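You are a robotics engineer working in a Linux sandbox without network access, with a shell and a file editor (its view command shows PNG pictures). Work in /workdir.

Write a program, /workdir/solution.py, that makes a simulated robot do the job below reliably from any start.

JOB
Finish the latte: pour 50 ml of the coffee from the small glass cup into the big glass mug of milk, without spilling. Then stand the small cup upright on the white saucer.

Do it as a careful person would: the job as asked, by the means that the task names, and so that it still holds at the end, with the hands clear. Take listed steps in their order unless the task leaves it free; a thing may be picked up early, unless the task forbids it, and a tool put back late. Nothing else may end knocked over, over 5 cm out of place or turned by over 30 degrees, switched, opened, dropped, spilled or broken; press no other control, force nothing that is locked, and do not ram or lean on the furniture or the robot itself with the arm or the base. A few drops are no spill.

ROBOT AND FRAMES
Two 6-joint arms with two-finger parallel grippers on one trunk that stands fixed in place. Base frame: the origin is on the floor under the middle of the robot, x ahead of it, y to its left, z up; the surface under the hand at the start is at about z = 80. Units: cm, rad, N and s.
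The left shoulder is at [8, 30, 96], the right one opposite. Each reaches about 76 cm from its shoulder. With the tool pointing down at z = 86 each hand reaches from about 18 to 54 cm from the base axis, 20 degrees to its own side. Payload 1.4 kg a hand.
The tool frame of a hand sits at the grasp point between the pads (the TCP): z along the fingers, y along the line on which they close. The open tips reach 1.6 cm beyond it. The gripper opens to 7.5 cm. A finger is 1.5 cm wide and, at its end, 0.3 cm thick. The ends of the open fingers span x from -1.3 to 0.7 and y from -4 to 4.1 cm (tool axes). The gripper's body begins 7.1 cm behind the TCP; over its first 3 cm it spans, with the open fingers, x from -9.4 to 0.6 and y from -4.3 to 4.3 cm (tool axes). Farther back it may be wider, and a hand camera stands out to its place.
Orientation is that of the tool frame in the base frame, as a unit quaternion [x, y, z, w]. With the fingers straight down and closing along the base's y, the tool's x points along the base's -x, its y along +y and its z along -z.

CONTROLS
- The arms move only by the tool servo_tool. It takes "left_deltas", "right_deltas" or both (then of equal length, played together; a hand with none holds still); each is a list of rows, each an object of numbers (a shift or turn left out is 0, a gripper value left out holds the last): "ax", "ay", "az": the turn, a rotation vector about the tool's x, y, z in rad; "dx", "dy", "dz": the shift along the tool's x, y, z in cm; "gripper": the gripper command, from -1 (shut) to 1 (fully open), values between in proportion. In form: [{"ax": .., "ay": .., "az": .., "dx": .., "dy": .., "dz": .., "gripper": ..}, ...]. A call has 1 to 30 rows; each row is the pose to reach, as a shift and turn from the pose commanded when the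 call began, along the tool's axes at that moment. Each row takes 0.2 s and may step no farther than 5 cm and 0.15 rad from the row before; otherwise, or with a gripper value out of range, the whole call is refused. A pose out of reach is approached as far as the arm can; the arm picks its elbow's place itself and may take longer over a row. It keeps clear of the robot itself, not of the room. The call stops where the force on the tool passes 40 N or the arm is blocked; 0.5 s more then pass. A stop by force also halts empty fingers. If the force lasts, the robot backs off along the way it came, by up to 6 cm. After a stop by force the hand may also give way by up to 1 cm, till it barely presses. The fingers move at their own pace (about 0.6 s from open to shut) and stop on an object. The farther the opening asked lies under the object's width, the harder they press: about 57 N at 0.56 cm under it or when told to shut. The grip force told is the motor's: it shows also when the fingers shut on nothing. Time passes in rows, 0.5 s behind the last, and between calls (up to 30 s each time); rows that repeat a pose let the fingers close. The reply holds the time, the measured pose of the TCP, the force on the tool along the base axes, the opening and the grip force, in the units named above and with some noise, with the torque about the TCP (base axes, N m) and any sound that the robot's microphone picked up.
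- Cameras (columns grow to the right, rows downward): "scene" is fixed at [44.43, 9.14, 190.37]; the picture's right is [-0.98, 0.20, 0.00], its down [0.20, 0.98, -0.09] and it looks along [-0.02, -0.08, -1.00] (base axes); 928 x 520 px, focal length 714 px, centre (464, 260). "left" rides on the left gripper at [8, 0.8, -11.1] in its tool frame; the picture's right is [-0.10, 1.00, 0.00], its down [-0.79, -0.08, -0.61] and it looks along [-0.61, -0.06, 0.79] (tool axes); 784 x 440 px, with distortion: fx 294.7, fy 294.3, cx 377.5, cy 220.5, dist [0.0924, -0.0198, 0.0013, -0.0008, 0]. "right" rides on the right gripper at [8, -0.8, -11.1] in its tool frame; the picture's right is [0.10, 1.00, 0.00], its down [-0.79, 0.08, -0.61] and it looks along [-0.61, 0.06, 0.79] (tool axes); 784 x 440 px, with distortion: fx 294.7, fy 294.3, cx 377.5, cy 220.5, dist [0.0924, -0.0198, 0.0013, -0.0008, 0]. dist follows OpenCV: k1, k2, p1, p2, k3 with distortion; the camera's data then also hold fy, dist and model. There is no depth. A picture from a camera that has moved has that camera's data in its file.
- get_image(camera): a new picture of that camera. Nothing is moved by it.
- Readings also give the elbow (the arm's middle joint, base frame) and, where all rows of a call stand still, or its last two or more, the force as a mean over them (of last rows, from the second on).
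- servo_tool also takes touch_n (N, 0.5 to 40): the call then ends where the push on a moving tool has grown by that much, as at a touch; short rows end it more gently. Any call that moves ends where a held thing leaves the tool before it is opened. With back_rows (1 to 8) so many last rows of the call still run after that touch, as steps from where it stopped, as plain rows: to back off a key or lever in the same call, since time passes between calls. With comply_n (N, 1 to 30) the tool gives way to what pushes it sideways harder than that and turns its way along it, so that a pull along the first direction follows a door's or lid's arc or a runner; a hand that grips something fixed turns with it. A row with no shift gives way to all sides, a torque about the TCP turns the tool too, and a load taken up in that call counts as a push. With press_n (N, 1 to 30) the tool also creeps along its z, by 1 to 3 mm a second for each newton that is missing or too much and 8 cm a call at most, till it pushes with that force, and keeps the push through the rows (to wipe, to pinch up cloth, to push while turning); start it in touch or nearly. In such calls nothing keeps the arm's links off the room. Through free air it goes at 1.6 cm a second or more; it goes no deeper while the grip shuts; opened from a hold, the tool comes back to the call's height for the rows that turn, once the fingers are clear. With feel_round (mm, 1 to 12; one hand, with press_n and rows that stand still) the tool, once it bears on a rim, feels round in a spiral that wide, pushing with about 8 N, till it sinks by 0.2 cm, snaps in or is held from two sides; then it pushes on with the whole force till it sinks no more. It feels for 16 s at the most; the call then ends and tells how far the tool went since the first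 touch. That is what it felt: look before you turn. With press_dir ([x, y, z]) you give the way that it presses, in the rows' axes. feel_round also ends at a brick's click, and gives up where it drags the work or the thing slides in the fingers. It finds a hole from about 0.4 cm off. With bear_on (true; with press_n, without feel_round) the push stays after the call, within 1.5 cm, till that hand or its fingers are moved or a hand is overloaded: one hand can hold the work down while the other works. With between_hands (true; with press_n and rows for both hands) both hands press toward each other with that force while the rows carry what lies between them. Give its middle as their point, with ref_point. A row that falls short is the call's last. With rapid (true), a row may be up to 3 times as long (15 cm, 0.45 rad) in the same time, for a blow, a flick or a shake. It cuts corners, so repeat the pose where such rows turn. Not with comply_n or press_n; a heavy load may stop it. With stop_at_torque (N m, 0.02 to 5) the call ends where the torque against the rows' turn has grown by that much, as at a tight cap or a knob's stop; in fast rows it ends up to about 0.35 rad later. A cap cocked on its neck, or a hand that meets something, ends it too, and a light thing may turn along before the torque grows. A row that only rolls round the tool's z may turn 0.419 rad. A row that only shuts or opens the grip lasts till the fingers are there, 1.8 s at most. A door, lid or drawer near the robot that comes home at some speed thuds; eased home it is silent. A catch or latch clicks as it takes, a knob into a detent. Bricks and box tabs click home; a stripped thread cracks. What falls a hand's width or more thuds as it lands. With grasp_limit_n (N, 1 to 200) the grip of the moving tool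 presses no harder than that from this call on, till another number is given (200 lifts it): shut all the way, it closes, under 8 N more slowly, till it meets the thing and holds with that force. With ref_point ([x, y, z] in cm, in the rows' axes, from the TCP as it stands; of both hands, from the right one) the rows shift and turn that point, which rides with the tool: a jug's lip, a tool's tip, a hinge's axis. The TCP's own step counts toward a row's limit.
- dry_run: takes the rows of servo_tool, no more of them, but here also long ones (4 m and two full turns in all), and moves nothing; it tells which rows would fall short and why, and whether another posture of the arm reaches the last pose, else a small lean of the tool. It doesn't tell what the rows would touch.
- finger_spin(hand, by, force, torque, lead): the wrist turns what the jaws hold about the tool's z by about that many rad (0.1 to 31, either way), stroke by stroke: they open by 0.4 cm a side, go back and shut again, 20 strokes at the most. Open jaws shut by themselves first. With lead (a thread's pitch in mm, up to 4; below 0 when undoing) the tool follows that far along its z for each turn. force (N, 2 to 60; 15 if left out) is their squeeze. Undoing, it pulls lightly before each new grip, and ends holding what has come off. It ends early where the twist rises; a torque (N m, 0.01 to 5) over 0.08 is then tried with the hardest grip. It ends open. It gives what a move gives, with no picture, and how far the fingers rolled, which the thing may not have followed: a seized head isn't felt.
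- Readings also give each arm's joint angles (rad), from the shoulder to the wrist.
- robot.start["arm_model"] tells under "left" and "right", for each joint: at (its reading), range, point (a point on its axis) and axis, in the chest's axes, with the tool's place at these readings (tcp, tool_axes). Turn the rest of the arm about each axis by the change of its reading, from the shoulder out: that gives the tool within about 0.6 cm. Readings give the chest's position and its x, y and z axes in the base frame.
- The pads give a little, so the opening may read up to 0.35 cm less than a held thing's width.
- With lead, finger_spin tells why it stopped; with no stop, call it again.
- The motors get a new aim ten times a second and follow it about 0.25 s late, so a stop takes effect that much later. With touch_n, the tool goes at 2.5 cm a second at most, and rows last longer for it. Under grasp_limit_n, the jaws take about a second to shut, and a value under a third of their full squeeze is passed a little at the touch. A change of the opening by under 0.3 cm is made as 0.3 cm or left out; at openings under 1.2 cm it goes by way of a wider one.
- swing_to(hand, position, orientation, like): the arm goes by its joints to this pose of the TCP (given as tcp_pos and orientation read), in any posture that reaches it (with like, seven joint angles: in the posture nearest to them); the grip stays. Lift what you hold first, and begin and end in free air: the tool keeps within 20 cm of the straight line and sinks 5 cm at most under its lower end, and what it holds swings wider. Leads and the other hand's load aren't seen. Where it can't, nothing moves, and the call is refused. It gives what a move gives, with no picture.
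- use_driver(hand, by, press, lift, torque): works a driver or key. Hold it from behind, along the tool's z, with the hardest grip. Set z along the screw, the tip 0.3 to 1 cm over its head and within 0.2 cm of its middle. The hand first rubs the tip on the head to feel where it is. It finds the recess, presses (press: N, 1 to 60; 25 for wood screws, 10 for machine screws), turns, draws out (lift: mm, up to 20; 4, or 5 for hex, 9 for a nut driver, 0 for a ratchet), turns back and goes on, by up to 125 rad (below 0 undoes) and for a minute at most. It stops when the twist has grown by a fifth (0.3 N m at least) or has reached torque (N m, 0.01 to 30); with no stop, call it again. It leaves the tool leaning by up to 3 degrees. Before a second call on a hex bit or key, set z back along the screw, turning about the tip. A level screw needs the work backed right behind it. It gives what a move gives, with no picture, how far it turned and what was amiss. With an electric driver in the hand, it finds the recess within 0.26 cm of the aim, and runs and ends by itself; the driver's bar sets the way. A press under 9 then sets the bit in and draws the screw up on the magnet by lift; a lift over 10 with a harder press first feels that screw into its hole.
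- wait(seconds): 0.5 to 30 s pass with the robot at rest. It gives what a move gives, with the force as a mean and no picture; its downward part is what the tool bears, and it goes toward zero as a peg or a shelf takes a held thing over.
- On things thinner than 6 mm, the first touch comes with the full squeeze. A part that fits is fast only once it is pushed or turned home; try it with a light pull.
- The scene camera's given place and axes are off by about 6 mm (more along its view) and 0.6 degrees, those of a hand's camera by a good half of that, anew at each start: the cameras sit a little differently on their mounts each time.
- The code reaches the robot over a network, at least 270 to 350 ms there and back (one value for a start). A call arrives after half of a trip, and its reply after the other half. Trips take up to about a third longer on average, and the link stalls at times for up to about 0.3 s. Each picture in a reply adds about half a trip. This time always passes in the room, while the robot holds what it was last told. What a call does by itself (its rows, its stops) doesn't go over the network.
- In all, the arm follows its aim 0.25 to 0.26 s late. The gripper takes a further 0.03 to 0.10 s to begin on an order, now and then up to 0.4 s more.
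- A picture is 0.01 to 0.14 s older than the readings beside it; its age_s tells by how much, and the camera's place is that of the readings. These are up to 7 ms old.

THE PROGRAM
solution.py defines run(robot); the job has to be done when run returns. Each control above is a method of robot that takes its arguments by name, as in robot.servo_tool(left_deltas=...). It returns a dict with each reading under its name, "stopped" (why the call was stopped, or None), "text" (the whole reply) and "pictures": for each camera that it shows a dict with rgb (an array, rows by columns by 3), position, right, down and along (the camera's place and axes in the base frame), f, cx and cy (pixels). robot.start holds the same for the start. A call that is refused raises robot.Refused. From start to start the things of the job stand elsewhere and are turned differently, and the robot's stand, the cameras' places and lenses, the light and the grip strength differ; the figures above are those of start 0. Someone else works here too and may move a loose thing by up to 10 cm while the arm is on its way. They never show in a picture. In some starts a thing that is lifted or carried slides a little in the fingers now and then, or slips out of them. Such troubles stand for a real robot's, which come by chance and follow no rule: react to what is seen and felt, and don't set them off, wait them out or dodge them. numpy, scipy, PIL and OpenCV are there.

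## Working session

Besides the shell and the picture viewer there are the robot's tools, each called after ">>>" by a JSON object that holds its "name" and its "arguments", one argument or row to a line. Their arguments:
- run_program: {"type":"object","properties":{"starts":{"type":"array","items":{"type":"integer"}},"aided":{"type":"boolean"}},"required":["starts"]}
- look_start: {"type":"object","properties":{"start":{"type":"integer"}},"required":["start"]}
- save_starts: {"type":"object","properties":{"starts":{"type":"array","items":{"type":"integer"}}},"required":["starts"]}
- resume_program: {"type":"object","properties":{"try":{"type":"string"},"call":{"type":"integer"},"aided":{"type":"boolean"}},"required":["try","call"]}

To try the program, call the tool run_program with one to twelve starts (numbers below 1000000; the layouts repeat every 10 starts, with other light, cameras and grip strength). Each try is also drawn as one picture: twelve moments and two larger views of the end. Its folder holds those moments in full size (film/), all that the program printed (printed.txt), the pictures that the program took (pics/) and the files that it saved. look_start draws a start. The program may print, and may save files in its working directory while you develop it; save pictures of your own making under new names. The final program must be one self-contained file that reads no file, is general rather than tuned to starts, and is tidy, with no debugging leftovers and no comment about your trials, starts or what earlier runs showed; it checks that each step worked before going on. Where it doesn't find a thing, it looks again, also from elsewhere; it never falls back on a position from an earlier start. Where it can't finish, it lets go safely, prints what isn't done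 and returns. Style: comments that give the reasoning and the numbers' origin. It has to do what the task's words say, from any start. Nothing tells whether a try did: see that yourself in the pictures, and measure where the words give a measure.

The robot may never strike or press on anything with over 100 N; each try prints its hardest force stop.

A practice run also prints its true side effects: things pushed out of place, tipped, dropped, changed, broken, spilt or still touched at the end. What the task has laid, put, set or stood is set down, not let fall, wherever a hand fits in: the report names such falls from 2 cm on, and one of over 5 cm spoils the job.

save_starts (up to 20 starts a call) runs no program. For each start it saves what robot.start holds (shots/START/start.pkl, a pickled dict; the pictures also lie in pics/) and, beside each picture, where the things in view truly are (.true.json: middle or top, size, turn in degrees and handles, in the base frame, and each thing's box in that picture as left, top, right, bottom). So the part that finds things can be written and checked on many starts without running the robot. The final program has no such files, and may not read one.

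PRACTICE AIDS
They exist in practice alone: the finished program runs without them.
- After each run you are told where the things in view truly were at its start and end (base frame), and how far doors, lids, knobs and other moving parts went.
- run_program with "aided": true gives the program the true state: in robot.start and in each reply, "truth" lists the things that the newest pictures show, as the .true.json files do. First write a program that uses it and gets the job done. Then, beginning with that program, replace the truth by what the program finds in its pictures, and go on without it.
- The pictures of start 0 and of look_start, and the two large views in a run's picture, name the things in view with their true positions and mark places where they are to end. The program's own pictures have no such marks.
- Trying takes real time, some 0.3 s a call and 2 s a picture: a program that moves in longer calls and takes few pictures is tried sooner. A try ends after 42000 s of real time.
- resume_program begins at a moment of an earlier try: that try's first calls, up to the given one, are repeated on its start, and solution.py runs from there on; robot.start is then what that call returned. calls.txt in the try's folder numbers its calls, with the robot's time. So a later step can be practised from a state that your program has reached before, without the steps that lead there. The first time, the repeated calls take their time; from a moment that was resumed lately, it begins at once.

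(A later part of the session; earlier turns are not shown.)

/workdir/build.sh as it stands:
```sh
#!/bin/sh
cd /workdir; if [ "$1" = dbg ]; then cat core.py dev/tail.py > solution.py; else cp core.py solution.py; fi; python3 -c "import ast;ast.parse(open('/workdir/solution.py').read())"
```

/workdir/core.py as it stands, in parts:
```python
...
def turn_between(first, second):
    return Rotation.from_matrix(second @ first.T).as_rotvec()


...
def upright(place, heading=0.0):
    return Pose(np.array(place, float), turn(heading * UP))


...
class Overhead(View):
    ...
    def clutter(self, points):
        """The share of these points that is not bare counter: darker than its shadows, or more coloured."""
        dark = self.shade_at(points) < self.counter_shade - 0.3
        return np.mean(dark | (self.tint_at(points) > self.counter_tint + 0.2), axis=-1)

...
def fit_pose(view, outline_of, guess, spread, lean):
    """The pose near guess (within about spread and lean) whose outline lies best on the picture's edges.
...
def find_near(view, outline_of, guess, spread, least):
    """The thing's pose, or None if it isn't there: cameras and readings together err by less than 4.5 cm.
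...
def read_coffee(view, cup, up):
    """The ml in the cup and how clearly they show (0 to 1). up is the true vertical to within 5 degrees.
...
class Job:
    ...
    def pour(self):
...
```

```bash
cd /workdir && sed -n 330,720p core.py
```

```text
                             for step in (-2.0, 0.0, 2.0))
    keep = points[:, 2] < profile[-1, 1] - 0.05
    return points[keep], (after - before)[keep]


def cup_outline(view, pose):
    # Only the foot of the coffee is used, since that is the same at any level.
    return (Outline.of(*silhouette(view, pose, BOWL[:4], 56), step=0.36)
            + Outline.of(*silhouette(view, pose, GLASS, 72), line=0.36)
            + Outline.ring(*CUP_RIM, 40, line=0.28))


def mug_outline(view, pose):
    # The thick rim alone shows several rings, which would leave the distance open by 2 cm.
    outline = (Outline.of(*silhouette(view, pose, MUG_WALL, 90), line=0.3)
               + Outline.of(*silhouette(view, pose, MUG_MILK, 60), line=0.2))
    for edge in MUG_EDGES:
        outline += Outline.ring(*edge, 60, line=0.25)
    return outline


def saucer_outline(view, pose):
    """The rim about its own middle. The step from white to counter tells it from the rings of the well."""
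    return Outline.ring(SAUCER_RIM[0], 0.0, 72, step=0.5, line=0.5)


def past(held_cup, outline_of):
    """outline_of for a hand that holds the cup: what that hides, or what lies outside the picture, has no weight."""
    def visible(view, pose):
        outline = outline_of(view, pose)
        pixels = view.project(pose.at(outline.points))
        cup = view.project(held_cup.at(np.vstack([circle(radius + 0.2, z, 24) for radius, z in GLASS])))
        cover = cv2.convexHull(cup.astype(np.float32))
        shown = np.array([cv2.pointPolygonTest(cover, tuple(pixel), False) < 0 for pixel in pixels])
        shown &= np.all((pixels > 0) & (pixels < view.shade.shape[::-1]), axis=1)
        # Less than half an outline is no proof of the thing.
        gain = shown / max((outline.steps + outline.lines) @ shown, 0.5)
        return Outline(outline.points, outline.tangents, gain * outline.steps, gain * outline.lines)
    return visible


def fit_pose(view, outline_of, guess, spread, lean):
    """The pose near guess (within about spread and lean) whose outline lies best on the picture's edges.

    Each round draws poses around the best ones of the last, on ever sharper edges. Returns pose and score.
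    """
    random = np.random.default_rng(0)
    scale = np.array([spread] * 3 + [lean] * 2)
    mean, cover = np.zeros(5), np.eye(5)

    def moved(change):
        return guess.place + change[..., :3], turn(change[..., 3:] @ guess.axes[:, :2].T) @ guess.axes

    for number, blur in enumerate([4.0] * 3 + [2.5] * 3 + [1.5] * 3 + [1.0] * 5):
        outline = outline_of(view, Pose(*moved(mean * scale)))
        tries = random.multivariate_normal(mean, cover, 3000 if number < 2 else 500)
        places, axes = moved(tries * scale)
        axes = axes.transpose(0, 2, 1)
        step, line = view.match(places[:, None] + outline.points @ axes, outline.tangents @ axes, blur)
        scores = step @ outline.steps + line @ outline.lines
        # A slight pull toward the guess settles what the picture leaves open.
        best = np.argsort(0.003 * (tries ** 2).sum(axis=1) - scores)[:40]
        mean, cover = tries[best[:15]].mean(axis=0), 1.5 * np.cov(tries[best].T) + 0.075 * cover
    return Pose(*moved(mean * scale)), scores[best[0]]


def find_near(view, outline_of, guess, spread, least):
    """The thing's pose, or None if it isn't there: cameras and readings together err by less than 4.5 cm.

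    least is the score asked for: about two thirds of what the outline gets where it fits.
    """
    for width in (spread, 1.8 * spread):
        pose, score = fit_pose(view, outline_of, guess, width, 0.05)
        if score > least and np.linalg.norm(pose.place - guess.place) < 4.5:
            return pose
    return None


def read_coffee(view, cup, up):
    """The ml in the cup and how clearly they show (0 to 1). up is the true vertical to within 5 degrees.

    The coffee is darker than anything seen through the empty glass above it. Its upper border in the
    picture is the surface's near edge if the camera is below the surface, and else the far edge, in
    which case the near one shows as a thin bright line.
    """
    levels = np.arange(1.2, 7.0, 0.02)[:, None]
    eye = cup.inverse().at(view.eye)
    across = np.arcsin(np.linspace(-0.88, 0.88, 41))
    near, far = (np.column_stack([np.cos(a), np.sin(a)]) for a in heading_of(eye) + np.array([across, np.pi - across]))
    foot, top = view.project(cup.at(np.outer([2.0, 5.0], UP)))
    rise = (top - foot) / np.linalg.norm(top - foot)
    smooth = cv2.GaussianBlur(view.shade, (0, 0), 0.9)

    def shades(around, downhill):
        """Just under, on and just over (2 pixels) the surface's edge at each level."""
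        z = levels - bowl_radius(levels) * (around @ downhill)
        z = levels - bowl_radius(z) * (around @ downhill)
        pixels = view.project(cup.at(np.dstack([bowl_radius(z)[..., None] * around, z])))
        return np.array([view.sample(smooth, pixels + step * rise) for step in (-2.0, 0.0, 2.0)])

    expected = (cup.axes.T @ up)[:2] / (cup.axes.T @ up)[2]
    best = (-np.inf, 0.0, 0.0)
    for change in np.mgrid[-0.09:0.091:0.015, -0.09:0.091:0.015].reshape(2, -1).T:
        downhill = expected + change
        from_above = levels < eye[2] + eye[:2] @ downhill
        under, on, over = front = shades(near, downhill)
        line = np.tanh((on - np.maximum(under, over)) / 0.03 + 0.3).clip(0.0).mean(axis=1) * from_above[:, 0]
        under, on, over = np.where(from_above, shades(far, downhill), front)
        # The border is where the shade is steepest, which the unsaturated term brings out.
        border = (0.8 * np.tanh((over - under) / 0.06) + 0.2 * np.tanh((over - under) / 0.4)).mean(axis=1)
        scores = border + 0.3 * line - 5.0 * change @ change
        best = max(best, (scores.max(), levels[scores.argmax(), 0], np.linalg.norm(downhill)))
    return volume_under(best[1], best[2]), best[0]


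# ---------------------------------------------------------------- the arms

class Arm:
    """One arm: its kinematics for planning, and its moves."""

    JOINTS = [0, 1, 3, 4, 5, 6]     # the model's third joint is fixed

    def __init__(self, robot, name):
        self.robot, self.name = robot, name
        self.side = 1.0 if name == "left" else -1.0
        self.reading = robot.start
        self.holding = False
        model = robot.start["arm_model"][name]
        chest = Pose(np.array(robot.start["chest position"]), np.array(robot.start["chest axes"]).T)
        self.rest, self.limits, points, axes = (np.array(model[key], float)[self.JOINTS]
                                                for key in ("at", "range", "point", "axis"))
        self.points = chest.at(points)
        self.joint_axes = axes @ chest.axes.T / np.linalg.norm(axes, axis=1, keepdims=True)
        self.tool = chest @ Pose(np.array(model["tcp"]), Rotation.from_matrix(np.array(model["tool_axes"]).T).as_matrix())
        self.span = np.linalg.norm(np.diff(self.points[1:4], axis=0), axis=1).sum()
        self.base = self.points[0]

    def forward(self, angles):
        link, points, axes = upright([0, 0, 0]), [], []
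        for point, axis, spin in zip(self.points, self.joint_axes, turn(self.joint_axes * (angles - self.rest)[:, None])):
            points.append(link.at(point))
            axes.append(link.axes @ axis)
            link = link @ Pose(point - spin @ point, spin)
        return link @ self.tool, np.array(points), np.array(axes)

    def slack(self, poses):
        """The least room that the arm has along these poses, in rad; below 0 where one is out of reach."""
        angles, least = self.rest, np.inf
        for goal in poses:
            for _ in range(30):
                tool, points, axes = self.forward(angles)
                # A turn is weighed with the 20 cm from the wrist to the fingertips.
                miss = np.append(goal.place - tool.place, 20 * turn_between(tool.axes, goal.axes))
                if np.linalg.norm(miss) < 0.1:
                    break
                slopes = np.vstack([np.cross(axes, tool.place - points).T, 20 * axes.T])
                step = np.linalg.solve(slopes.T @ slopes + np.eye(6), slopes.T @ miss)
                angles = np.clip(angles + step / max(1.0, np.abs(step).max() / 0.5), *self.limits.T)
            else:
                return -np.linalg.norm(miss) / 20
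            # Reach to spare and the camera's room from the robot's body count at 10 cm for a rad.
            camera = goal.at(CAMERA)
            spare = min(self.span - np.linalg.norm(points[3] - points[1]), apart(camera, points[1]) - SHOULDER_RADIUS,
                        max(camera[0] - PLATFORM_FRONT, camera[2] - PLATFORM_TOP)) / 10
            least = min(least, spare, (angles - self.limits[:, 0]).min(), (self.limits[:, 1] - angles).min())
        return least

    def radial(self, place):
        """The heading from the arm's base to a place: the approach that needs no bend of the wrist."""
        return heading_of(place - self.base)

    @property
    def pose(self):
        return Pose(np.array(self.reading[self.name + "_tcp_pos"]),
                    Rotation.from_quat(self.reading[self.name + "_orientation"]).as_matrix())

    @property
    def width(self):
        return self.reading[self.name + "_width"]

    def look(self):
        return View(self.robot.get_image(camera=self.name)["pictures"][self.name])

    def send(self, rows, **options):
        self.reading = self.robot.servo_tool(**{self.name + "_deltas": rows}, **options)
        stopped = self.reading["stopped"] or ""
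        if self.holding and (self.width < HELD_WIDTH[0] - 0.5 or "left the tool" in stopped):
            raise CupLost("the cup has slipped out of the fingers")
        return stopped

    def follow(self, poses):
        """Go through the poses, one a row. Rows count from the measured pose, so the arm's sag drops out."""
        back = self.pose.inverse()
        steps = [back @ pose for pose in poses]
        rows = [dict(zip(("dx", "dy", "dz", "ax", "ay", "az"),
                         np.append(step.place, Rotation.from_matrix(step.axes).as_rotvec()).tolist())) for step in steps]
        stopped = self.send(rows)
        if stopped:
            raise Trouble(f"the {self.name} arm was stopped: {stopped}")

    def move(self, goal, speed=12.0, within=None):
        """Go straight, easing in and out so that the coffee stays calm; then trim the miss down to within."""
        for _ in range(4):
            start = self.pose
            # 25 cm of way take as long as a rad of turn; a row lasts 0.2 s, and the easing peaks at 1.5 times the mean.
            way = max(np.linalg.norm(goal.place - start.place), 25 * np.linalg.norm(turn_between(start.axes, goal.axes)))
            count = int(np.clip(np.ceil(1.5 * way / (0.2 * speed)), 2, 30))
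            shares = np.arange(1, count + 1) / count
            self.follow([start.toward(goal, s * s * (3 - 2 * s)) for s in shares])
            if within is None or np.linalg.norm(goal.place - self.pose.place) < within:
                break

    def rise(self, speed=12.0):
        if self.pose.place[2] < TRAVEL_HEIGHT - 1.0:
            self.move(raised(self.pose), speed, within=1.0)

    def park(self, outward=0.0):
        """Beside the shoulder, where the arm hides nothing from the overhead camera."""
        self.rise()
        goal = Pose(np.array([32.0 - outward, self.side * (39.0 + outward), TRAVEL_HEIGHT + 1.0]),
                    turn(self.side * 0.2 * UP) @ slanted(np.radians(70)))
        if apart(goal.place, self.pose.place) > 2.0:
            self.move(goal, speed=16.0)

    def grip(self):
        # Gently first, so that a cup that stands off centre is eased over and not struck.
        self.send([{"gripper": -1.0}], grasp_limit_n=12)
        self.send([{"gripper": -1.0}] * 2, grasp_limit_n=GRIP_FORCE)
        self.holding = HELD_WIDTH[0] < self.width < HELD_WIDTH[1]
        return self.holding

    def release(self):
        self.holding = False
        self.send([{"gripper": 1.0}])

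    def back_off(self, distance=10.0):
        """Draw the open fingers away from the cup, then rise."""
        self.move(drawn_back(self.pose, distance), speed=8.0)
        self.rise()


# ---------------------------------------------------------------- plans

class Pour:
    """A way to tilt the held cup over the mug.

    The fingers are triangular plates that cover the cup's sides up past its rim, so a sideways
    stream would hit one, and tilting straight ahead takes the wrist out of reach. The cup is
    therefore tilted diagonally, by skew from the approach, which passes in front of the plate.
    """

    # The corners of the lower parts of the shut hand, in tool axes: fingertips, body and camera.
    HAND = np.array([(x, side * y, z) for side in (1, -1) for x, y, z in (
        (-1.3, 3.1, 1.6), (0.7, 3.1, 1.6), (-3.5, 3.4, -0.8), (-6.0, 3.8, -3.5), (0.7, 4.0, -3.0),
        (-9.4, 4.5, -7.1), (0.6, 5.5, -7.1), (-4.5, 5.5, -7.1), (-9.4, 5.5, -10.0), (9.3, 2.0, -11.1))])
    WALL = np.vstack([circle(np.interp(z, GLASS[:, 1], GLASS[:, 0]), z, 24) for z in np.arange(0.1, 7.7, 0.5)])
    # Over the mug's rim: the soft joints lag by up to 1 cm.
    CLEARANCE = 1.2
    AHEAD = 1.2

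    def __init__(self, rim, heading, skew, handle, in_hand):
        self.rim, self.heading, self.skew, self.in_hand = rim, heading, skew, in_hand
        self.lip = LIP[0] * level_way(skew) + LIP[1] * UP
        self.bow = (HANDLE[:, :1] + 0.35) * level_way(handle) + HANDLE[:, 1:] * UP
        self.first_tilt = np.radians(40)    # no coffee runs before this

    def tool(self, tilt, extra=0.0):
        """The tool's pose at a tilt, as low as clears the rim; from first_tilt on the lip is just past the mug's middle.

        The stream flies up to 2 cm ahead of the lip, while its tail clings to the wall and drips off
        as far as 4.5 cm behind it. Before first_tilt the cup stays back, so that the camera sees the mug.
        """
        way = level_way(self.heading + self.skew)
        axes = turn(tilt * np.cross(UP, way)) @ turn(self.heading * UP)
        short = np.interp(tilt, (0.0, self.first_tilt), (4.5, -self.AHEAD)) * way
        body = (np.vstack([self.WALL, self.bow, self.in_hand.inverse().at(self.HAND)]) - self.lip) @ axes.T - short
        # Beyond the rim the keep-out falls off at 45 degrees, down to the top of the mug's handle and past it.
        beyond = np.linalg.norm(body[:, :2], axis=1) - MUG_RADIUS - 0.5
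        relief = np.clip(beyond, 0.0, 1.0) + np.maximum(beyond - (MUG_HANDLE_REACH - MUG_RADIUS), 0.0)
        height = self.CLEARANCE + extra - (body[:, 2] + relief).min()
        return Pose(self.rim - short + height * UP - axes @ self.lip, axes) @ self.in_hand.inverse()

    def slack(self, arm):
        return arm.slack([self.tool(tilt) for tilt in np.radians([0, 20, 35, 55, 85])])


def plan_pour(arm, mug, handle, in_hand):
    """The best Pour and its worth, or None. handle is the heading of the cup's handle from the approach."""
    best = None
    for skew in np.radians([45, -45, 53, -53, 60, -60]):
        # The handle must not hang under the lip, and a smaller skew passes the finger with more room.
        penalty = 0.4 * max(0.0, np.radians(75) - abs(wrap(handle - skew))) + 0.8 * (abs(skew) - np.radians(45))
        if abs(wrap(handle - skew)) < np.radians(40) or (best and best[1] > 0.3 - penalty):
            continue
        # The arm reaches farthest when the coffee runs across the line from its shoulder.
        for bend in np.sign(skew) * np.radians([30, 15, 45, 0]):
            pour = Pour(mug + MUG_RIM[1] * UP, arm.radial(mug) + bend, skew, handle, in_hand)
            slack = pour.slack(arm)
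            worth = min(slack, 0.3) - penalty
            if slack > 0.05 and (best is None or worth > best[1]):
                best = pour, worth
    return best


def handle_room(handle):
    """By how much the handle, at this heading from the approach, clears the fingers.

    Its bow stands 5.4 cm off the axis: pointing at the hand it has to fit between the shut fingers,
    and pointing away it has to stay beyond their front edges.
    """
    off = abs(wrap(handle))
    return max(np.radians(45) - off, off - np.radians(158))


def stance_worth(arm, scene, place, heading, mug, saucer):
    """How good it is for the hand to be at the cup at this place from this heading; None where it can't."""
    way = level_way(heading)
    # Discs (distance back, radius) that cover fingers, body and camera, on their way in from 7 cm back.
    back, radius = np.array([(-0.5, 4.6), (3.0, 5.5), (7.0, 6.8), (11.0, 6.8), (15.0, 6.5), (21.0, 3.5)]).T
    discs = place - back[:, None] * way
    from_mug = (apart(discs, mug) - radius).min()
    # Only the camera, 14 to 18 cm back, is low enough to meet the saucer.
    from_saucer = np.inf if saucer is None else apart(place - np.array([[14.0], [18.0]]) * way, saucer).min()
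    if from_mug < MUG_RADIUS + 1.5 or from_saucer < SAUCER_RIM[0] + 2.5:
        return None
    grasp = upright(place, heading) @ GRASP
    way_in = [drawn_back(grasp, distance) for distance in (10.0, 6.0, 2.0, 0.0)]
    slack = arm.slack([raised(way_in[0])] + way_in + [raised(grasp)])
    if slack < 0.08:
        return None
    swept = (discs[2:, None] + circle(1.0, 0.0, 12) * radius[2:, None, None]).reshape(-1, 3)
    swept = swept[swept[:, 0] > 32.0]       # nearer to the robot the counter may have ended
    clutter = scene.clutter(swept[None])[0] if len(swept) else 0.0
    return (min(slack, 0.35) - 0.1 * abs(wrap(heading - arm.radial(place))) - clutter
            - 0.15 * max(0.0, MUG_HANDLE_REACH + 1.0 - from_mug))


def plan_grasps(arm, scene, cup, handle, mug, saucer):
    """(worth, heading) of each approach by which this arm can take the cup, the best first."""
    plans = []
    for heading in arm.radial(cup) + np.radians(np.arange(-80, 81, 5)):
        room = handle_room(handle - heading)
        worth = stance_worth(arm, scene, cup, heading, mug, saucer) if room > 0 else None
        if worth is not None:
            plans.append((worth + min(room, 0.25), heading))
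    return sorted(plans, reverse=True)


# ---------------------------------------------------------------- the job

class Job:
    def __init__(self, robot):
        self.robot = robot
        self.arms = [Arm(robot, "left"), Arm(robot, "right")]
        self.scene = None
        self.cup = self.mug = self.saucer = None    # their feet, as the overhead camera sees them
        self.handle = None          # heading of the standing cup's handle
        self.offset = np.zeros(3)   # from a place as seen from overhead to that place in the holder's readings
        self.in_hand = None         # the held cup's pose in the tool frame
        self.held_handle = None     # heading of its handle from the approach
        self.readings = []          # of the ml that the cup holds now
        self.poured = 0.0           # ml that went into the mug
        self.total = None           # ml in cup and mug together; settled by the first stage of pouring

    @property
    def holder(self):
        return next((arm for arm in self.arms if arm.holding), None)

    @property
    def coffee(self):
        """The ml in the cup. A reflection can mislead one reading, but not those at other tilts."""
        if not self.readings:
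            raise Trouble("can't read the level of the coffee")
        return np.median(self.readings)

    # ---- finding

    def overhead(self):
        """A new picture, and what it shows: the feet of cup, mug and saucer, each None where it doesn't show."""
        scene = self.scene = Overhead(self.robot.get_image(camera="scene")["pictures"]["scene"])
        saucer = scene.find("saucer")
        cup = None if self.holder else scene.find("cup")
        if cup is not None and saucer is not None and apart(cup, saucer) < SAUCER_RIM[0]:
            cup = scene.find("cup", COUNTER + SAUCER_WELL)
        return cup, scene.find("mug", clear_of=saucer), saucer

    def survey(self):
        """Find mug and saucer, and the cup unless it is held; the arms draw farther aside for each new look."""
        for outward in (0.0, 4.0, 8.0):
            for arm in self.arms:
                if not arm.holding:
```

```bash
cd /workdir && sed -n 720,1090p core.py
```

```text
                if not arm.holding:
                    arm.park(outward)
                elif outward:
                    self.carry_aside(outward)
            self.cup, self.mug, self.saucer = self.overhead()
            needed = {"saucer": self.saucer, "mug": self.mug} | ({} if self.holder else {"cup": self.cup})
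            missing = [name for name, place in needed.items() if place is None]
            if not missing:
                self.handle = None if self.holder else self.scene.handle_heading(self.cup)
                return
        raise Trouble("can't see the " + " or the ".join(missing))

    def anything_moved(self):
        """A last check from above before the hand goes down among the things, which move by 10 cm at most."""
        return any(now is not None and before is not None and 1.5 < apart(now, before) < 13.0
                   for now, before in zip(self.overhead(), (self.cup, self.mug, self.saucer)))

    # ---- holding

    def cup_pose(self):
        return self.holder.pose @ self.in_hand

    def carry(self, cup, speed=8.0, within=None):
        self.holder.move(cup @ self.in_hand.inverse(), speed, within)

    def carry_high(self, place, heading):
        self.holder.rise(speed=8.0)
        self.carry(upright([place[0], place[1], TRAVEL_HEIGHT - GRIP_HEIGHT], heading))

    def carry_aside(self, outward):
        place = np.array([38.0 - outward, self.holder.side * (24.0 + 2 * outward), COUNTER])
        self.carry_high(place, self.holder.radial(place))

    def see_held_cup(self):
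        """Look how the cup sits in the fingers now, as it may have slid. Returns the view."""
        view, guess = self.holder.look(), self.cup_pose()
        cup, score = fit_pose(view, cup_outline, guess, 0.25, 0.03)
        if score < 0.5:
            # A sliding cup drops until its taper catches, and may swing about the line between the pads.
            dropped = self.in_hand @ upright(-2.0 * UP)
            swung = [self.holder.pose @ Pose(np.zeros(3), turn([0.0, swing, 0.0])) @ dropped
                     for swing in (-0.4, -0.2, 0.0, 0.2, 0.4)]
            slid = max((fit_pose(view, cup_outline, pose, 0.8, 0.07) for pose in swung), key=lambda fit: fit[1])
            # A nearly empty cup scores low in any pose, so only a clearly better one counts.
            if slid[1] > score + 0.05:
                cup, score = slid
        if score < 0.3:
            raise Trouble("can't make out the cup in the hand")
        # Changes within the scatter of the fit (0.3 cm, 1.5 degrees) are averaged.
        if np.linalg.norm(cup.place - guess.place) < 0.3 and np.linalg.norm(turn_between(guess.axes, cup.axes)) < 0.026:
            cup = guess.toward(cup, 0.4)
        self.in_hand = self.holder.pose.inverse() @ cup
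        return view

    def has_slid(self):
        """Whether the grasp point has left its place on the cup by enough to be worth a new grasp."""
        return np.linalg.norm(self.in_hand.inverse().place - GRASP.place) > 1.0

    # ---- picking up

    def choose_grasp(self, to_pour):
        """Arm and approach; one that can go on to the mug or the saucer comes before one that has to pass the cup on."""
        options = []
        on_saucer = apart(self.cup, self.saucer) < SAUCER_RIM[0]
        for arm in self.arms:
            plans = plan_grasps(arm, self.scene, self.cup, self.handle, self.mug, None if on_saucer else self.saucer)
            if not plans:
                continue
            options.append((plans[0][0], arm, plans[0][1]))
            if not to_pour and self.plan_stance(arm):
                options.append((10 + plans[0][0], arm, plans[0][1]))
            if to_pour and plan_pour(arm, self.mug, np.pi, GRASP.inverse()):
                for worth, heading in plans[:8]:
                    pour = plan_pour(arm, self.mug, wrap(self.handle - heading), GRASP.inverse())
                    if pour:
                        options.append((10 + worth + pour[1], arm, heading))
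        if not options:
            raise Trouble("no hand can get at the cup")
        return max(options, key=lambda option: option[0])[1:]

    def approach(self, arm, heading):
        """Bring the open fingers around the cup, looking at each stop. Returns False if it isn't where it was."""
        cup = upright(self.cup, heading)
        arm.move(raised(drawn_back(cup @ GRASP, 10.0)))
        if self.anything_moved():
            return False
        # The first stop is high enough for any error of the overhead camera; at the second the
        # fingertips are just short of the glass; the last ones trim the grasp.
        spread = 1.3
        for back in (10.0, 6.0, 0.0, 0.0, 0.0):
            arm.move(drawn_back(cup @ GRASP, back), speed=8.0, within=0.3)
            seen = find_near(arm.look(), cup_outline, cup, spread, least=0.45)
            if seen is None:
                break
            if back == 10.0:
                self.offset = seen.place - self.cup
            # A standing cup is upright, so its lean is the error of the readings; half is taken over at each look.
            cup, spread = Pose(seen.place, cup.toward(seen, 0.5).axes), 0.6
            miss = np.linalg.norm((cup @ GRASP).place - arm.pose.place)
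            if miss < 0.3:
                break
        if seen is None or miss > 0.6:
            arm.back_off(10.0 - back)
            return False
        self.in_hand = arm.pose.inverse() @ seen
        return True

    def lift(self):
        """Raise the cup in two steps. If it slides in the fingers, stand it back and return False."""
        arm, stood = self.holder, self.cup_pose()
        # Friction and the new load eat up to 2 cm of the first step.
        for height, speed in ((arm.pose.place[2] + 4.0, 5.0), (TRAVEL_HEIGHT, 8.0)):
            arm.move(arm.pose.shifted((height - arm.pose.place[2]) * UP), speed)
            self.see_held_cup()
            if self.has_slid():
                print("the cup has slid in the fingers; taking it anew")
                self.set_down(Pose(np.append(self.cup_pose().place[:2], stood.place[2]), stood.axes))
                return False
        return True

    def pick_up(self, to_pour):
        for _ in range(10):
            self.survey()
            arm, heading = self.choose_grasp(to_pour)
            if not self.approach(arm, heading):
                continue
            if not arm.grip():
                arm.release()
                arm.back_off()
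                continue
            self.held_handle = wrap(self.handle - heading)
            view = self.see_held_cup()
            if to_pour:
                # The cup still stands on the counter, so the surface is square to its axis.
                self.gauge(view, self.cup_pose().axes[:, 2])
            if self.lift():
                return
        raise Trouble("couldn't take hold of the cup")

    # ---- pouring

    def gauge(self, view, up=UP):
        """Add what this view shows of the coffee's level to the readings."""
        volume, clarity = read_coffee(view, self.cup_pose(), up)
        if clarity > 0.5:
            self.readings.append(volume)
        if self.total is not None and self.readings:
            self.poured = self.total - self.coffee

    def tilt(self, pour, start, end, extra, rate=0.3):
        """Tilt from start to end at rate (rad/s), extra cm higher than need be."""
        pour.in_hand = self.in_hand
        count = int(np.clip(np.ceil(abs(end - start) / (0.2 * rate)), 3, 30))
        # What the hand is off the path by fades out over the first four rows.
        off = pour.tool(start, extra).inverse() @ self.holder.pose
        self.holder.follow([pour.tool(start + (end - start) * row / count, extra)
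                            @ off.toward(upright([0, 0, 0]), min(1.0, row / min(count, 4))) for row in range(1, count + 1)])

    def aim(self, pour, look_tilt):
        """With the cup tilted short of pouring, find the mug in the hand's picture and line up over it."""
        spread = 1.3
        for _ in range(4):
            view = self.see_held_cup()
            rim = find_near(view, past(self.cup_pose(), mug_outline), upright(pour.rim), spread, least=0.36)
            if rim is None or self.has_slid():
                return False
            pour.rim, pour.in_hand, spread = rim.place, self.in_hand, 0.7
            goal = pour.tool(look_tilt, 2.0)
            if np.linalg.norm(goal.place - self.holder.pose.place) < 1.0:
                self.gauge(view)
                return pour.slack(self.holder) > 0.0
            self.holder.move(goal, speed=6.0)
        return False

    def pour_stage(self, pour, look_tilt, last_tilt):
        """Tilt the lined-up cup to last_tilt and back upright, reading on the way what is left."""
        self.total, self.readings = self.poured + self.coffee, []
        # Briskly, since a trickle runs down the outer wall.
        self.tilt(pour, look_tilt, last_tilt, 0.0)
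        # On the way back the hand lags below its path, so that runs higher.
        stops = (last_tilt, look_tilt, look_tilt / 2, 0.0)
        for start, end in zip(stops, stops[1:]):
            self.tilt(pour, start, end, 2.0)
            self.gauge(self.see_held_cup())
        print(f"{self.poured:.1f} ml poured, {self.coffee:.1f} ml left in the cup")

    def pour_stages(self, pour):
        """Pour until the mug has the wanted amount. Returns False if the mug or the grasp has to be seen to first."""
        self.holder.move(pour.tool(0.0, 3.5), speed=8.0, within=1.0)
        view = self.see_held_cup()
        if self.has_slid():
            return False
        self.gauge(view)
        # The tilt asked for beyond the one that just keeps what then remains; unknown until a stage is measured.
        offset = None
        for _ in range(6):
            if self.poured > WANTED - SHORTFALL:
                return True
            if self.coffee < 5.0:
                raise Trouble("the cup is empty")
            # Margins of 6 and 7 degrees for the error of the readings and for sloshing.
            pour.first_tilt = tilt_that_keeps(self.coffee) - 0.1
            look_tilt = min(np.radians(26), pour.first_tilt - 0.12)
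            self.tilt(pour, 0.0, look_tilt, 2.0, rate=0.25)
            if not self.aim(pour, look_tilt):
                self.tilt(pour, look_tilt, 0.0, 3.5)
                return False
            # The readings may be off by 6 degrees, about 10 ml, and what is poured can't be taken back.
            before, missing = self.coffee, WANTED - self.poured
            keep = before - missing + (min(10.0, missing) if offset is None else 0.0)
            last_tilt = tilt_that_keeps(keep) + (offset or 0.0)
            self.pour_stage(pour, look_tilt, last_tilt)
            # If nothing ran, the offset is a little more than that; over 12 degrees it would be a misreading.
            offset = min(0.21, last_tilt - tilt_that_keeps(self.coffee) + (0.04 if before - self.coffee < 1.5 else 0.0))
        raise Trouble("the coffee doesn't run as it should")

    def pour(self):
        for _ in range(8):
            if self.holder is None:
                self.pick_up(to_pour=True)
            self.survey()
            plan = None if self.has_slid() else plan_pour(self.holder, self.mug + self.offset, self.held_handle, self.in_hand)
            if plan is None:
                self.put_aside(to_pour=True)
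            elif self.pour_stages(plan[0]):
                return
        raise Trouble("couldn't line the cup up over the mug")

    # ---- setting down

    def plan_stance(self, arm):
        """The best heading for this arm to stand the cup on the saucer, as (worth, heading), or None."""
        plans = []
        for heading in arm.radial(self.saucer) + np.radians(np.arange(-45, 46, 15)):
            worth = stance_worth(arm, self.scene, self.saucer + SAUCER_WELL * UP, heading, self.mug, None)
            if worth is not None:
                plans.append((worth, heading))
        return max(plans, default=None)

    def set_down(self, cup):
        """Lower the cup from over this pose until it stands, let go and draw back.

        The joints' friction passes for a light touch, so the cup is taken to stand when the hand stops
        following its command. The arm is so soft that each cm of that presses with only about 5 N.
        """
        arm, pressed = self.holder, 0.0
        if self.cup_pose().place[2] > cup.place[2] + 5.0:
            self.carry(cup.shifted(3.5 * UP), within=0.6)
            self.see_held_cup()
        tool = cup @ self.in_hand.inverse()
        for _ in range(14):
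            above = arm.pose.place[2] - tool.place[2]
            arm.move(tool.shifted((above - 0.7) * UP))
            now = arm.pose.place[2] - tool.place[2]
            pressed = max(0.0, pressed + now - (above - 0.7))
            # Higher than the readings can err, it takes more to tell a stand from sticking joints.
            if pressed > (1.2 if now < 1.2 else 3.0):
                break
        else:
            raise Trouble("found nothing to stand the cup on")
        # Without its push the hand stays put when the fingers open.
        arm.move(arm.pose.shifted(pressed * UP))
        arm.release()
        arm.back_off()

    def put_aside(self, to_pour):
        """Stand the cup on a free spot that both arms reach, turned so that the next grasp has room."""
        for _ in range(3):
            spot, heading = self.choose_spot(to_pour)
            self.carry_high(spot, heading)
            if not self.anything_moved():
                break
            self.survey()
        else:
            raise Trouble("the things keep moving")
        self.see_held_cup()
        self.set_down(upright(spot + self.offset, heading))

    def choose_spot(self, to_pour):
        arm = self.holder
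        spots = counter_grid((36, 52), (-16, 17), 2.0)
        # Room for the cup's handle (5.4 cm) and for the errors; the best spot is the middle of both arms' reach.
        spots = spots[(apart(spots, self.mug) > MUG_HANDLE_REACH + 8.0) & (apart(spots, self.saucer) > SAUCER_RIM[0] + 7.0)]
        crowded = self.scene.clutter(spots[:, None] + np.vstack([circle(r, 0.0, 12) for r in (2.0, 5.0)]))
        taker = min(self.arms, key=lambda a: apart(a.base, self.mug if to_pour else self.saucer))
        for spot in spots[np.argsort(apart(spots, np.array([41.0, 0.0, 0.0])) + 30 * crowded)][:12]:
            plans = []
            for heading in arm.radial(spot) + np.radians(np.arange(-60, 61, 15)):
                worth = stance_worth(arm, self.scene, spot, heading, self.mug, self.saucer)
                after = [] if worth is None else plan_grasps(taker, self.scene, spot, heading + self.held_handle,
                                                             self.mug, self.saucer)
                if after:
                    plans.append((worth + after[0][0], heading))
            if plans:
                return spot, max(plans)[1]
        raise Trouble("no free spot on the counter for the cup")

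    def put_on_saucer(self, heading):
        """Leaves the cup in the hand if the saucer isn't where it was."""
        way = level_way(heading)
        rim = upright(self.saucer + self.offset + SAUCER_RIM[1] * UP, heading)
        to_well = upright((SAUCER_WELL - SAUCER_RIM[1]) * UP)
        self.carry_high(self.saucer - 7.0 * way, heading)
        self.see_held_cup()
        # From behind and above, the held cup hides little of the saucer's rim.
        for back, height, spread in ((7.0, 6.0, 1.3), (2.5, 3.5, 0.6)):
            self.carry((rim @ to_well).shifted(height * UP - back * way), within=0.5)
            view = self.see_held_cup()
            seen = find_near(view, past(self.cup_pose(), saucer_outline), rim, spread, least=0.55)
            if seen is None:
                self.holder.rise(speed=8.0)
                return
            # The saucer is level, so its lean is the error of the readings.
            rim = Pose(seen.place, rim.toward(seen, 0.5).axes)
        self.carry((rim @ to_well).shifted(2.2 * UP), speed=6.0)
        self.set_down(rim @ to_well)

    def serve(self):
        for _ in range(8):
            self.survey()
            if self.holder is None:
                # The saucer's flat well is 3 cm in radius and the cup's foot 2 cm.
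                if apart(self.cup, self.saucer) < 1.5:
                    return
                self.pick_up(to_pour=False)
                continue
            plan = self.plan_stance(self.holder)
            if plan is None:
                self.put_aside(to_pour=False)
            else:
                self.put_on_saucer(plan[1])
        raise Trouble("couldn't stand the cup in the middle of the saucer")

    # ---- when something goes wrong

    def attempt(self, step):
        """Do a step; if the cup slips out, clear the hand away and look for it again. Returns what went wrong, or None."""
        for _ in range(4):
            try:
                return step()
            except CupLost as loss:
                print(loss)
                arm = self.holder
                # Some coffee may have gone with it, so the level is read anew.
                self.readings, self.total = [], None
                arm.release()
                arm.back_off()
            except (Trouble, self.robot.Refused) as trouble:
                return str(trouble)
        return "the cup keeps slipping out of the fingers"

    def let_go(self):
        """Stand the cup down if a hand still has it, and take both hands away."""
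        if self.holder:
            self.survey()
            self.put_aside(to_pour=False)
        for arm in self.arms:
            arm.park()


def run(robot):
    job = Job(robot)
    failure = job.attempt(job.pour)
    if failure:
        print(f"not done: {job.poured:.0f} of {WANTED:.0f} ml are poured ({failure})")
    failure = job.attempt(job.serve)
    if failure:
        print(f"not done: the cup is not on the saucer ({failure})")
    failure = job.attempt(job.let_go)
    if failure:
        print(f"not done: the hands are not clear ({failure})")
```

```bash
cd /workdir && python3 - <<'EOF'
s=open('core.py').read()
old=s[s.index('def find_near('):s.index('def read_coffee(')]
new='''def find_near(view, outline_of, guess, spread, least):
    """The pose of a standing thing near guess, or None if it isn't there.

    least is the score asked for, about four fifths of what the outline gets in poor light. Cameras and
    readings together err by less than 4.5 cm, 2.5 cm of height and 12 degrees; beyond that it is clutter.
    """
    pose, score = fit_pose(view, outline_of, guess, spread, 0.05)
    shift, lean = pose.place - guess.place, np.linalg.norm(turn_between(guess.axes, pose.axes))
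    return pose if score > least and np.linalg.norm(shift) < 4.5 and abs(shift[2]) < 2.5 and lean < 0.21 else None


'''
s=s.replace(old,new)
s=s.replace("upright(pour.rim), spread, least=0.36)","upright(pour.rim), spread, least=0.42)")
s=s.replace("rim, spread, least=0.55)","rim, spread, least=0.6)")
s=s.replace('''    CLEARANCE = 1.2
    AHEAD = 1.2
''','''    CLEARANCE = 1.2
    # The lip's place past the mug's middle. The stream flies up to 2 cm ahead of the lip, while its tail
    # clings to the wall and drips off as far as 4.5 cm behind it; the mouth is 8.2 cm wide.
    AHEAD = 1.2
''')
s=s.replace('''        """The tool's pose at a tilt, as low as clears the rim; from first_tilt on the lip is just past the mug's middle.

        The stream flies up to 2 cm ahead of the lip, while its tail clings to the wall and drips off
        as far as 4.5 cm behind it. Before first_tilt the cup stays back, so that the camera sees the mug.
        """
''','''        """The tool's pose at a tilt, as low as clears the rim.

        The lip comes to its place at first_tilt; before that the cup stays back, so that the camera sees the mug.
        """
''')
open('core.py','w').write(s)
EOF
cat dev/tail.py; ./build.sh dbg; awk 'length>125' core.py | head
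```

```text
# ======== debug hooks (dev only) ========
import pickle as _pk, sys as _sys
_LOG=open('log.txt','w'); _DATA=[]; _S={'t':0,'truth':[],'n':0}
def _log(*a): print(f"{_S['t']:6.1f}",*a,file=_LOG,flush=True)
def _cup():
    return [(o['centre'],o['yaw'],o['tilt']) for o in _S['truth'] if o['name']=='small glass cup']
def _r(x,n=2): return np.round(np.asarray(x,float),n).tolist()
class _R:
    def __init__(s,r): s._r=r; s.start=r.start; s.Refused=r.Refused
    def servo_tool(s,**k):
        r=s._r.servo_tool(**k); _S['t']=r['time_s']; _S['n']+=1; h='left' if 'left_deltas' in k else 'right'
        f=_sys._getframe(1); names=[]
        while f and len(names)<5: names.append(f.f_code.co_name); f=f.f_back
        _log('#',_S['n'],h,len(k[h+'_deltas']),'<'.join(n for n in names if n not in('send','follow')),r[h+'_tcp_pos'],'w',r[h+'_width'],r[h+'_grasp_force'],'F',r[h+'_contact_force'],(r['stopped'] or '')[:70])
        return r
    def get_image(s,**k):
        r=s._r.get_image(**k); _S['n']+=1; _S['truth']=r.get('truth',[]); _S['pic']=r['pictures'][k['camera']]; _S['picn']=_S['n']
        _DATA.append(('pic',_S['n'],k['camera'],_S['pic'],_S['truth'])); return r
    def __getattr__(s,k):
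        _S['n']+=1; return getattr(s._r,k)
_fit=fit_pose
def fit_pose(view,o,guess,spread,lean):
    p,s=_fit(view,o,guess,spread,lean); who=_sys._getframe(1).f_code.co_name
    if who=='find_near': who=_sys._getframe(2).f_code.co_name
    _log('FIT',_S['picn'],who,'score',round(s,2),'at',_r(p.place),'d',_r(p.place-guess.place),'lean',_r(np.degrees(turn_between(guess.axes,p.axes)),1),_cup())
    _DATA.append(('fit',_S['picn'],who,(guess.place,guess.axes),(p.place,p.axes),s,spread,lean,o(view,p).points)); return p,s
_rc=read_coffee
def read_coffee(view,cup,up,*a):
    v=_rc(view,cup,up,*a); _log('LEVEL',_S['picn'],'%.1f %.2f'%v); _DATA.append(('level',_S['picn'],(cup.place,cup.axes),up,v[0])); return v
def _wrap(cls,name,fmt):
    f=getattr(cls,name)
    def g(s,*a,**k):
        r=f(s,*a,**k); _log(name.upper(),fmt(s,a,r)); return r
    setattr(cls,name,g)
_wrap(Job,'survey',lambda s,a,r:[None if x is None else _r(x,1) for x in (s.cup,s.mug,s.saucer,None if s.handle is None else np.degrees(s.handle))])
_wrap(Job,'choose_grasp',lambda s,a,r:(r[0].name,round(np.degrees(r[1])),'handle rel',round(np.degrees(wrap(s.handle-r[1])))))
_wrap(Job,'see_held_cup',lambda s,a,r:('tcp in cup',_r(s.in_hand.inverse().place),'rot',_r(np.degrees(turn_between(GRASP.axes,s.in_hand.inverse().axes)),1)))
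def _tl(s,a,r):
    p=a[0]; c=s.holder.pose@p.in_hand; o=f'heading {np.degrees(p.heading):.0f} skew {np.degrees(p.skew):.0f} {np.degrees(a[1]):.1f}->{np.degrees(a[2]):.1f} reached {np.degrees(np.arccos(min(1,c.axes[2,2]))):.1f} lip-mug {_r(c.at(p.lip)-p.rim)}'
    if _PEEK and a[2]>a[1]+0.1 and a[2]>0.6: s.holder.look(); o+=_true(s,p,c)
    return o
_wrap(Job,'tilt',_tl)
_PEEK=False; _DUMP=None; _STOP=False
def _true(s,p,c):
    T={o['name']:o for o in _S['truth']}
    if 'small glass cup' not in T or 'double-wall glass mug' not in T: return ''
    k,m=T['small glass cup'],T['double-wall glass mug']; rim=np.array(m['centre'])-1.8*level_way(np.radians(m['yaw']))+5.2*UP
    A=turn((np.radians(k['tilt'])-np.arccos(c.axes[2,2]))*np.cross(UP,level_way(p.heading+p.skew)))@c.axes
    t=Pose(np.array(k['centre'])-A@(1.3*level_way(s.held_handle)+3.8*UP),A); q=t.inverse().at(rim+np.vstack([circle(r,0,90) for r in (4.1,4.5)]))
    gap=np.hypot(np.hypot(q[:,0],q[:,1])-np.interp(q[:,2],GLASS[:,1],GLASS[:,0]),np.maximum(0,np.abs(q[:,2]-3.8)-3.8)).min()
    d=turn(-(p.heading+p.skew)*UP)@(t.at(p.lip)-rim)
    return f' TRUE tilt {k["tilt"]} lip {_r(d,1)} gap {gap:.1f}'
def _dump(s):
    a=s.holder; a.rise(); rim=np.array([48.,-3,86]); p=Pour(rim,a.radial(rim)+0.5,np.radians(45),np.pi,s.in_hand)
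    a.move(p.tool(0.0,2.0)); s.tilt(p,0,1.0,0,0.4); s.tilt(p,1.0,1.85,0); s.robot.wait(seconds=4); s.tilt(p,1.85,0,2,0.4)
    s.carry_aside(0); raise SystemError
_pour=Job.pour
def _p(s):
    if _DUMP=='full':
        s.pick_up(True); s.survey(); p=plan_pour(s.holder,s.mug+s.offset,s.held_handle,s.in_hand)[0]; s.holder.move(p.tool(0.0,3.5),8.0,1.0); s.gauge(s.see_held_cup())
        s.tilt(p,0,0.45,2.0); s.aim(p,0.45); s.tilt(p,0.45,0,3.5); print('readings',_r(s.readings,1)); _dump(s)
    _pour(s)
    if _DUMP=='after': _dump(s)
    if _STOP: s.carry_aside(8); s.survey(); raise SystemError
Job.pour=_p
_run=run
def run(robot):
    try: _run(_R(robot))
    except SystemError: print('study ends here')
    finally: _pk.dump(_DATA,open('data.pkl','wb'))
            plan = None if self.has_slid() else plan_pour(self.holder, self.mug + self.offset, self.held_handle, self.in_hand)
```

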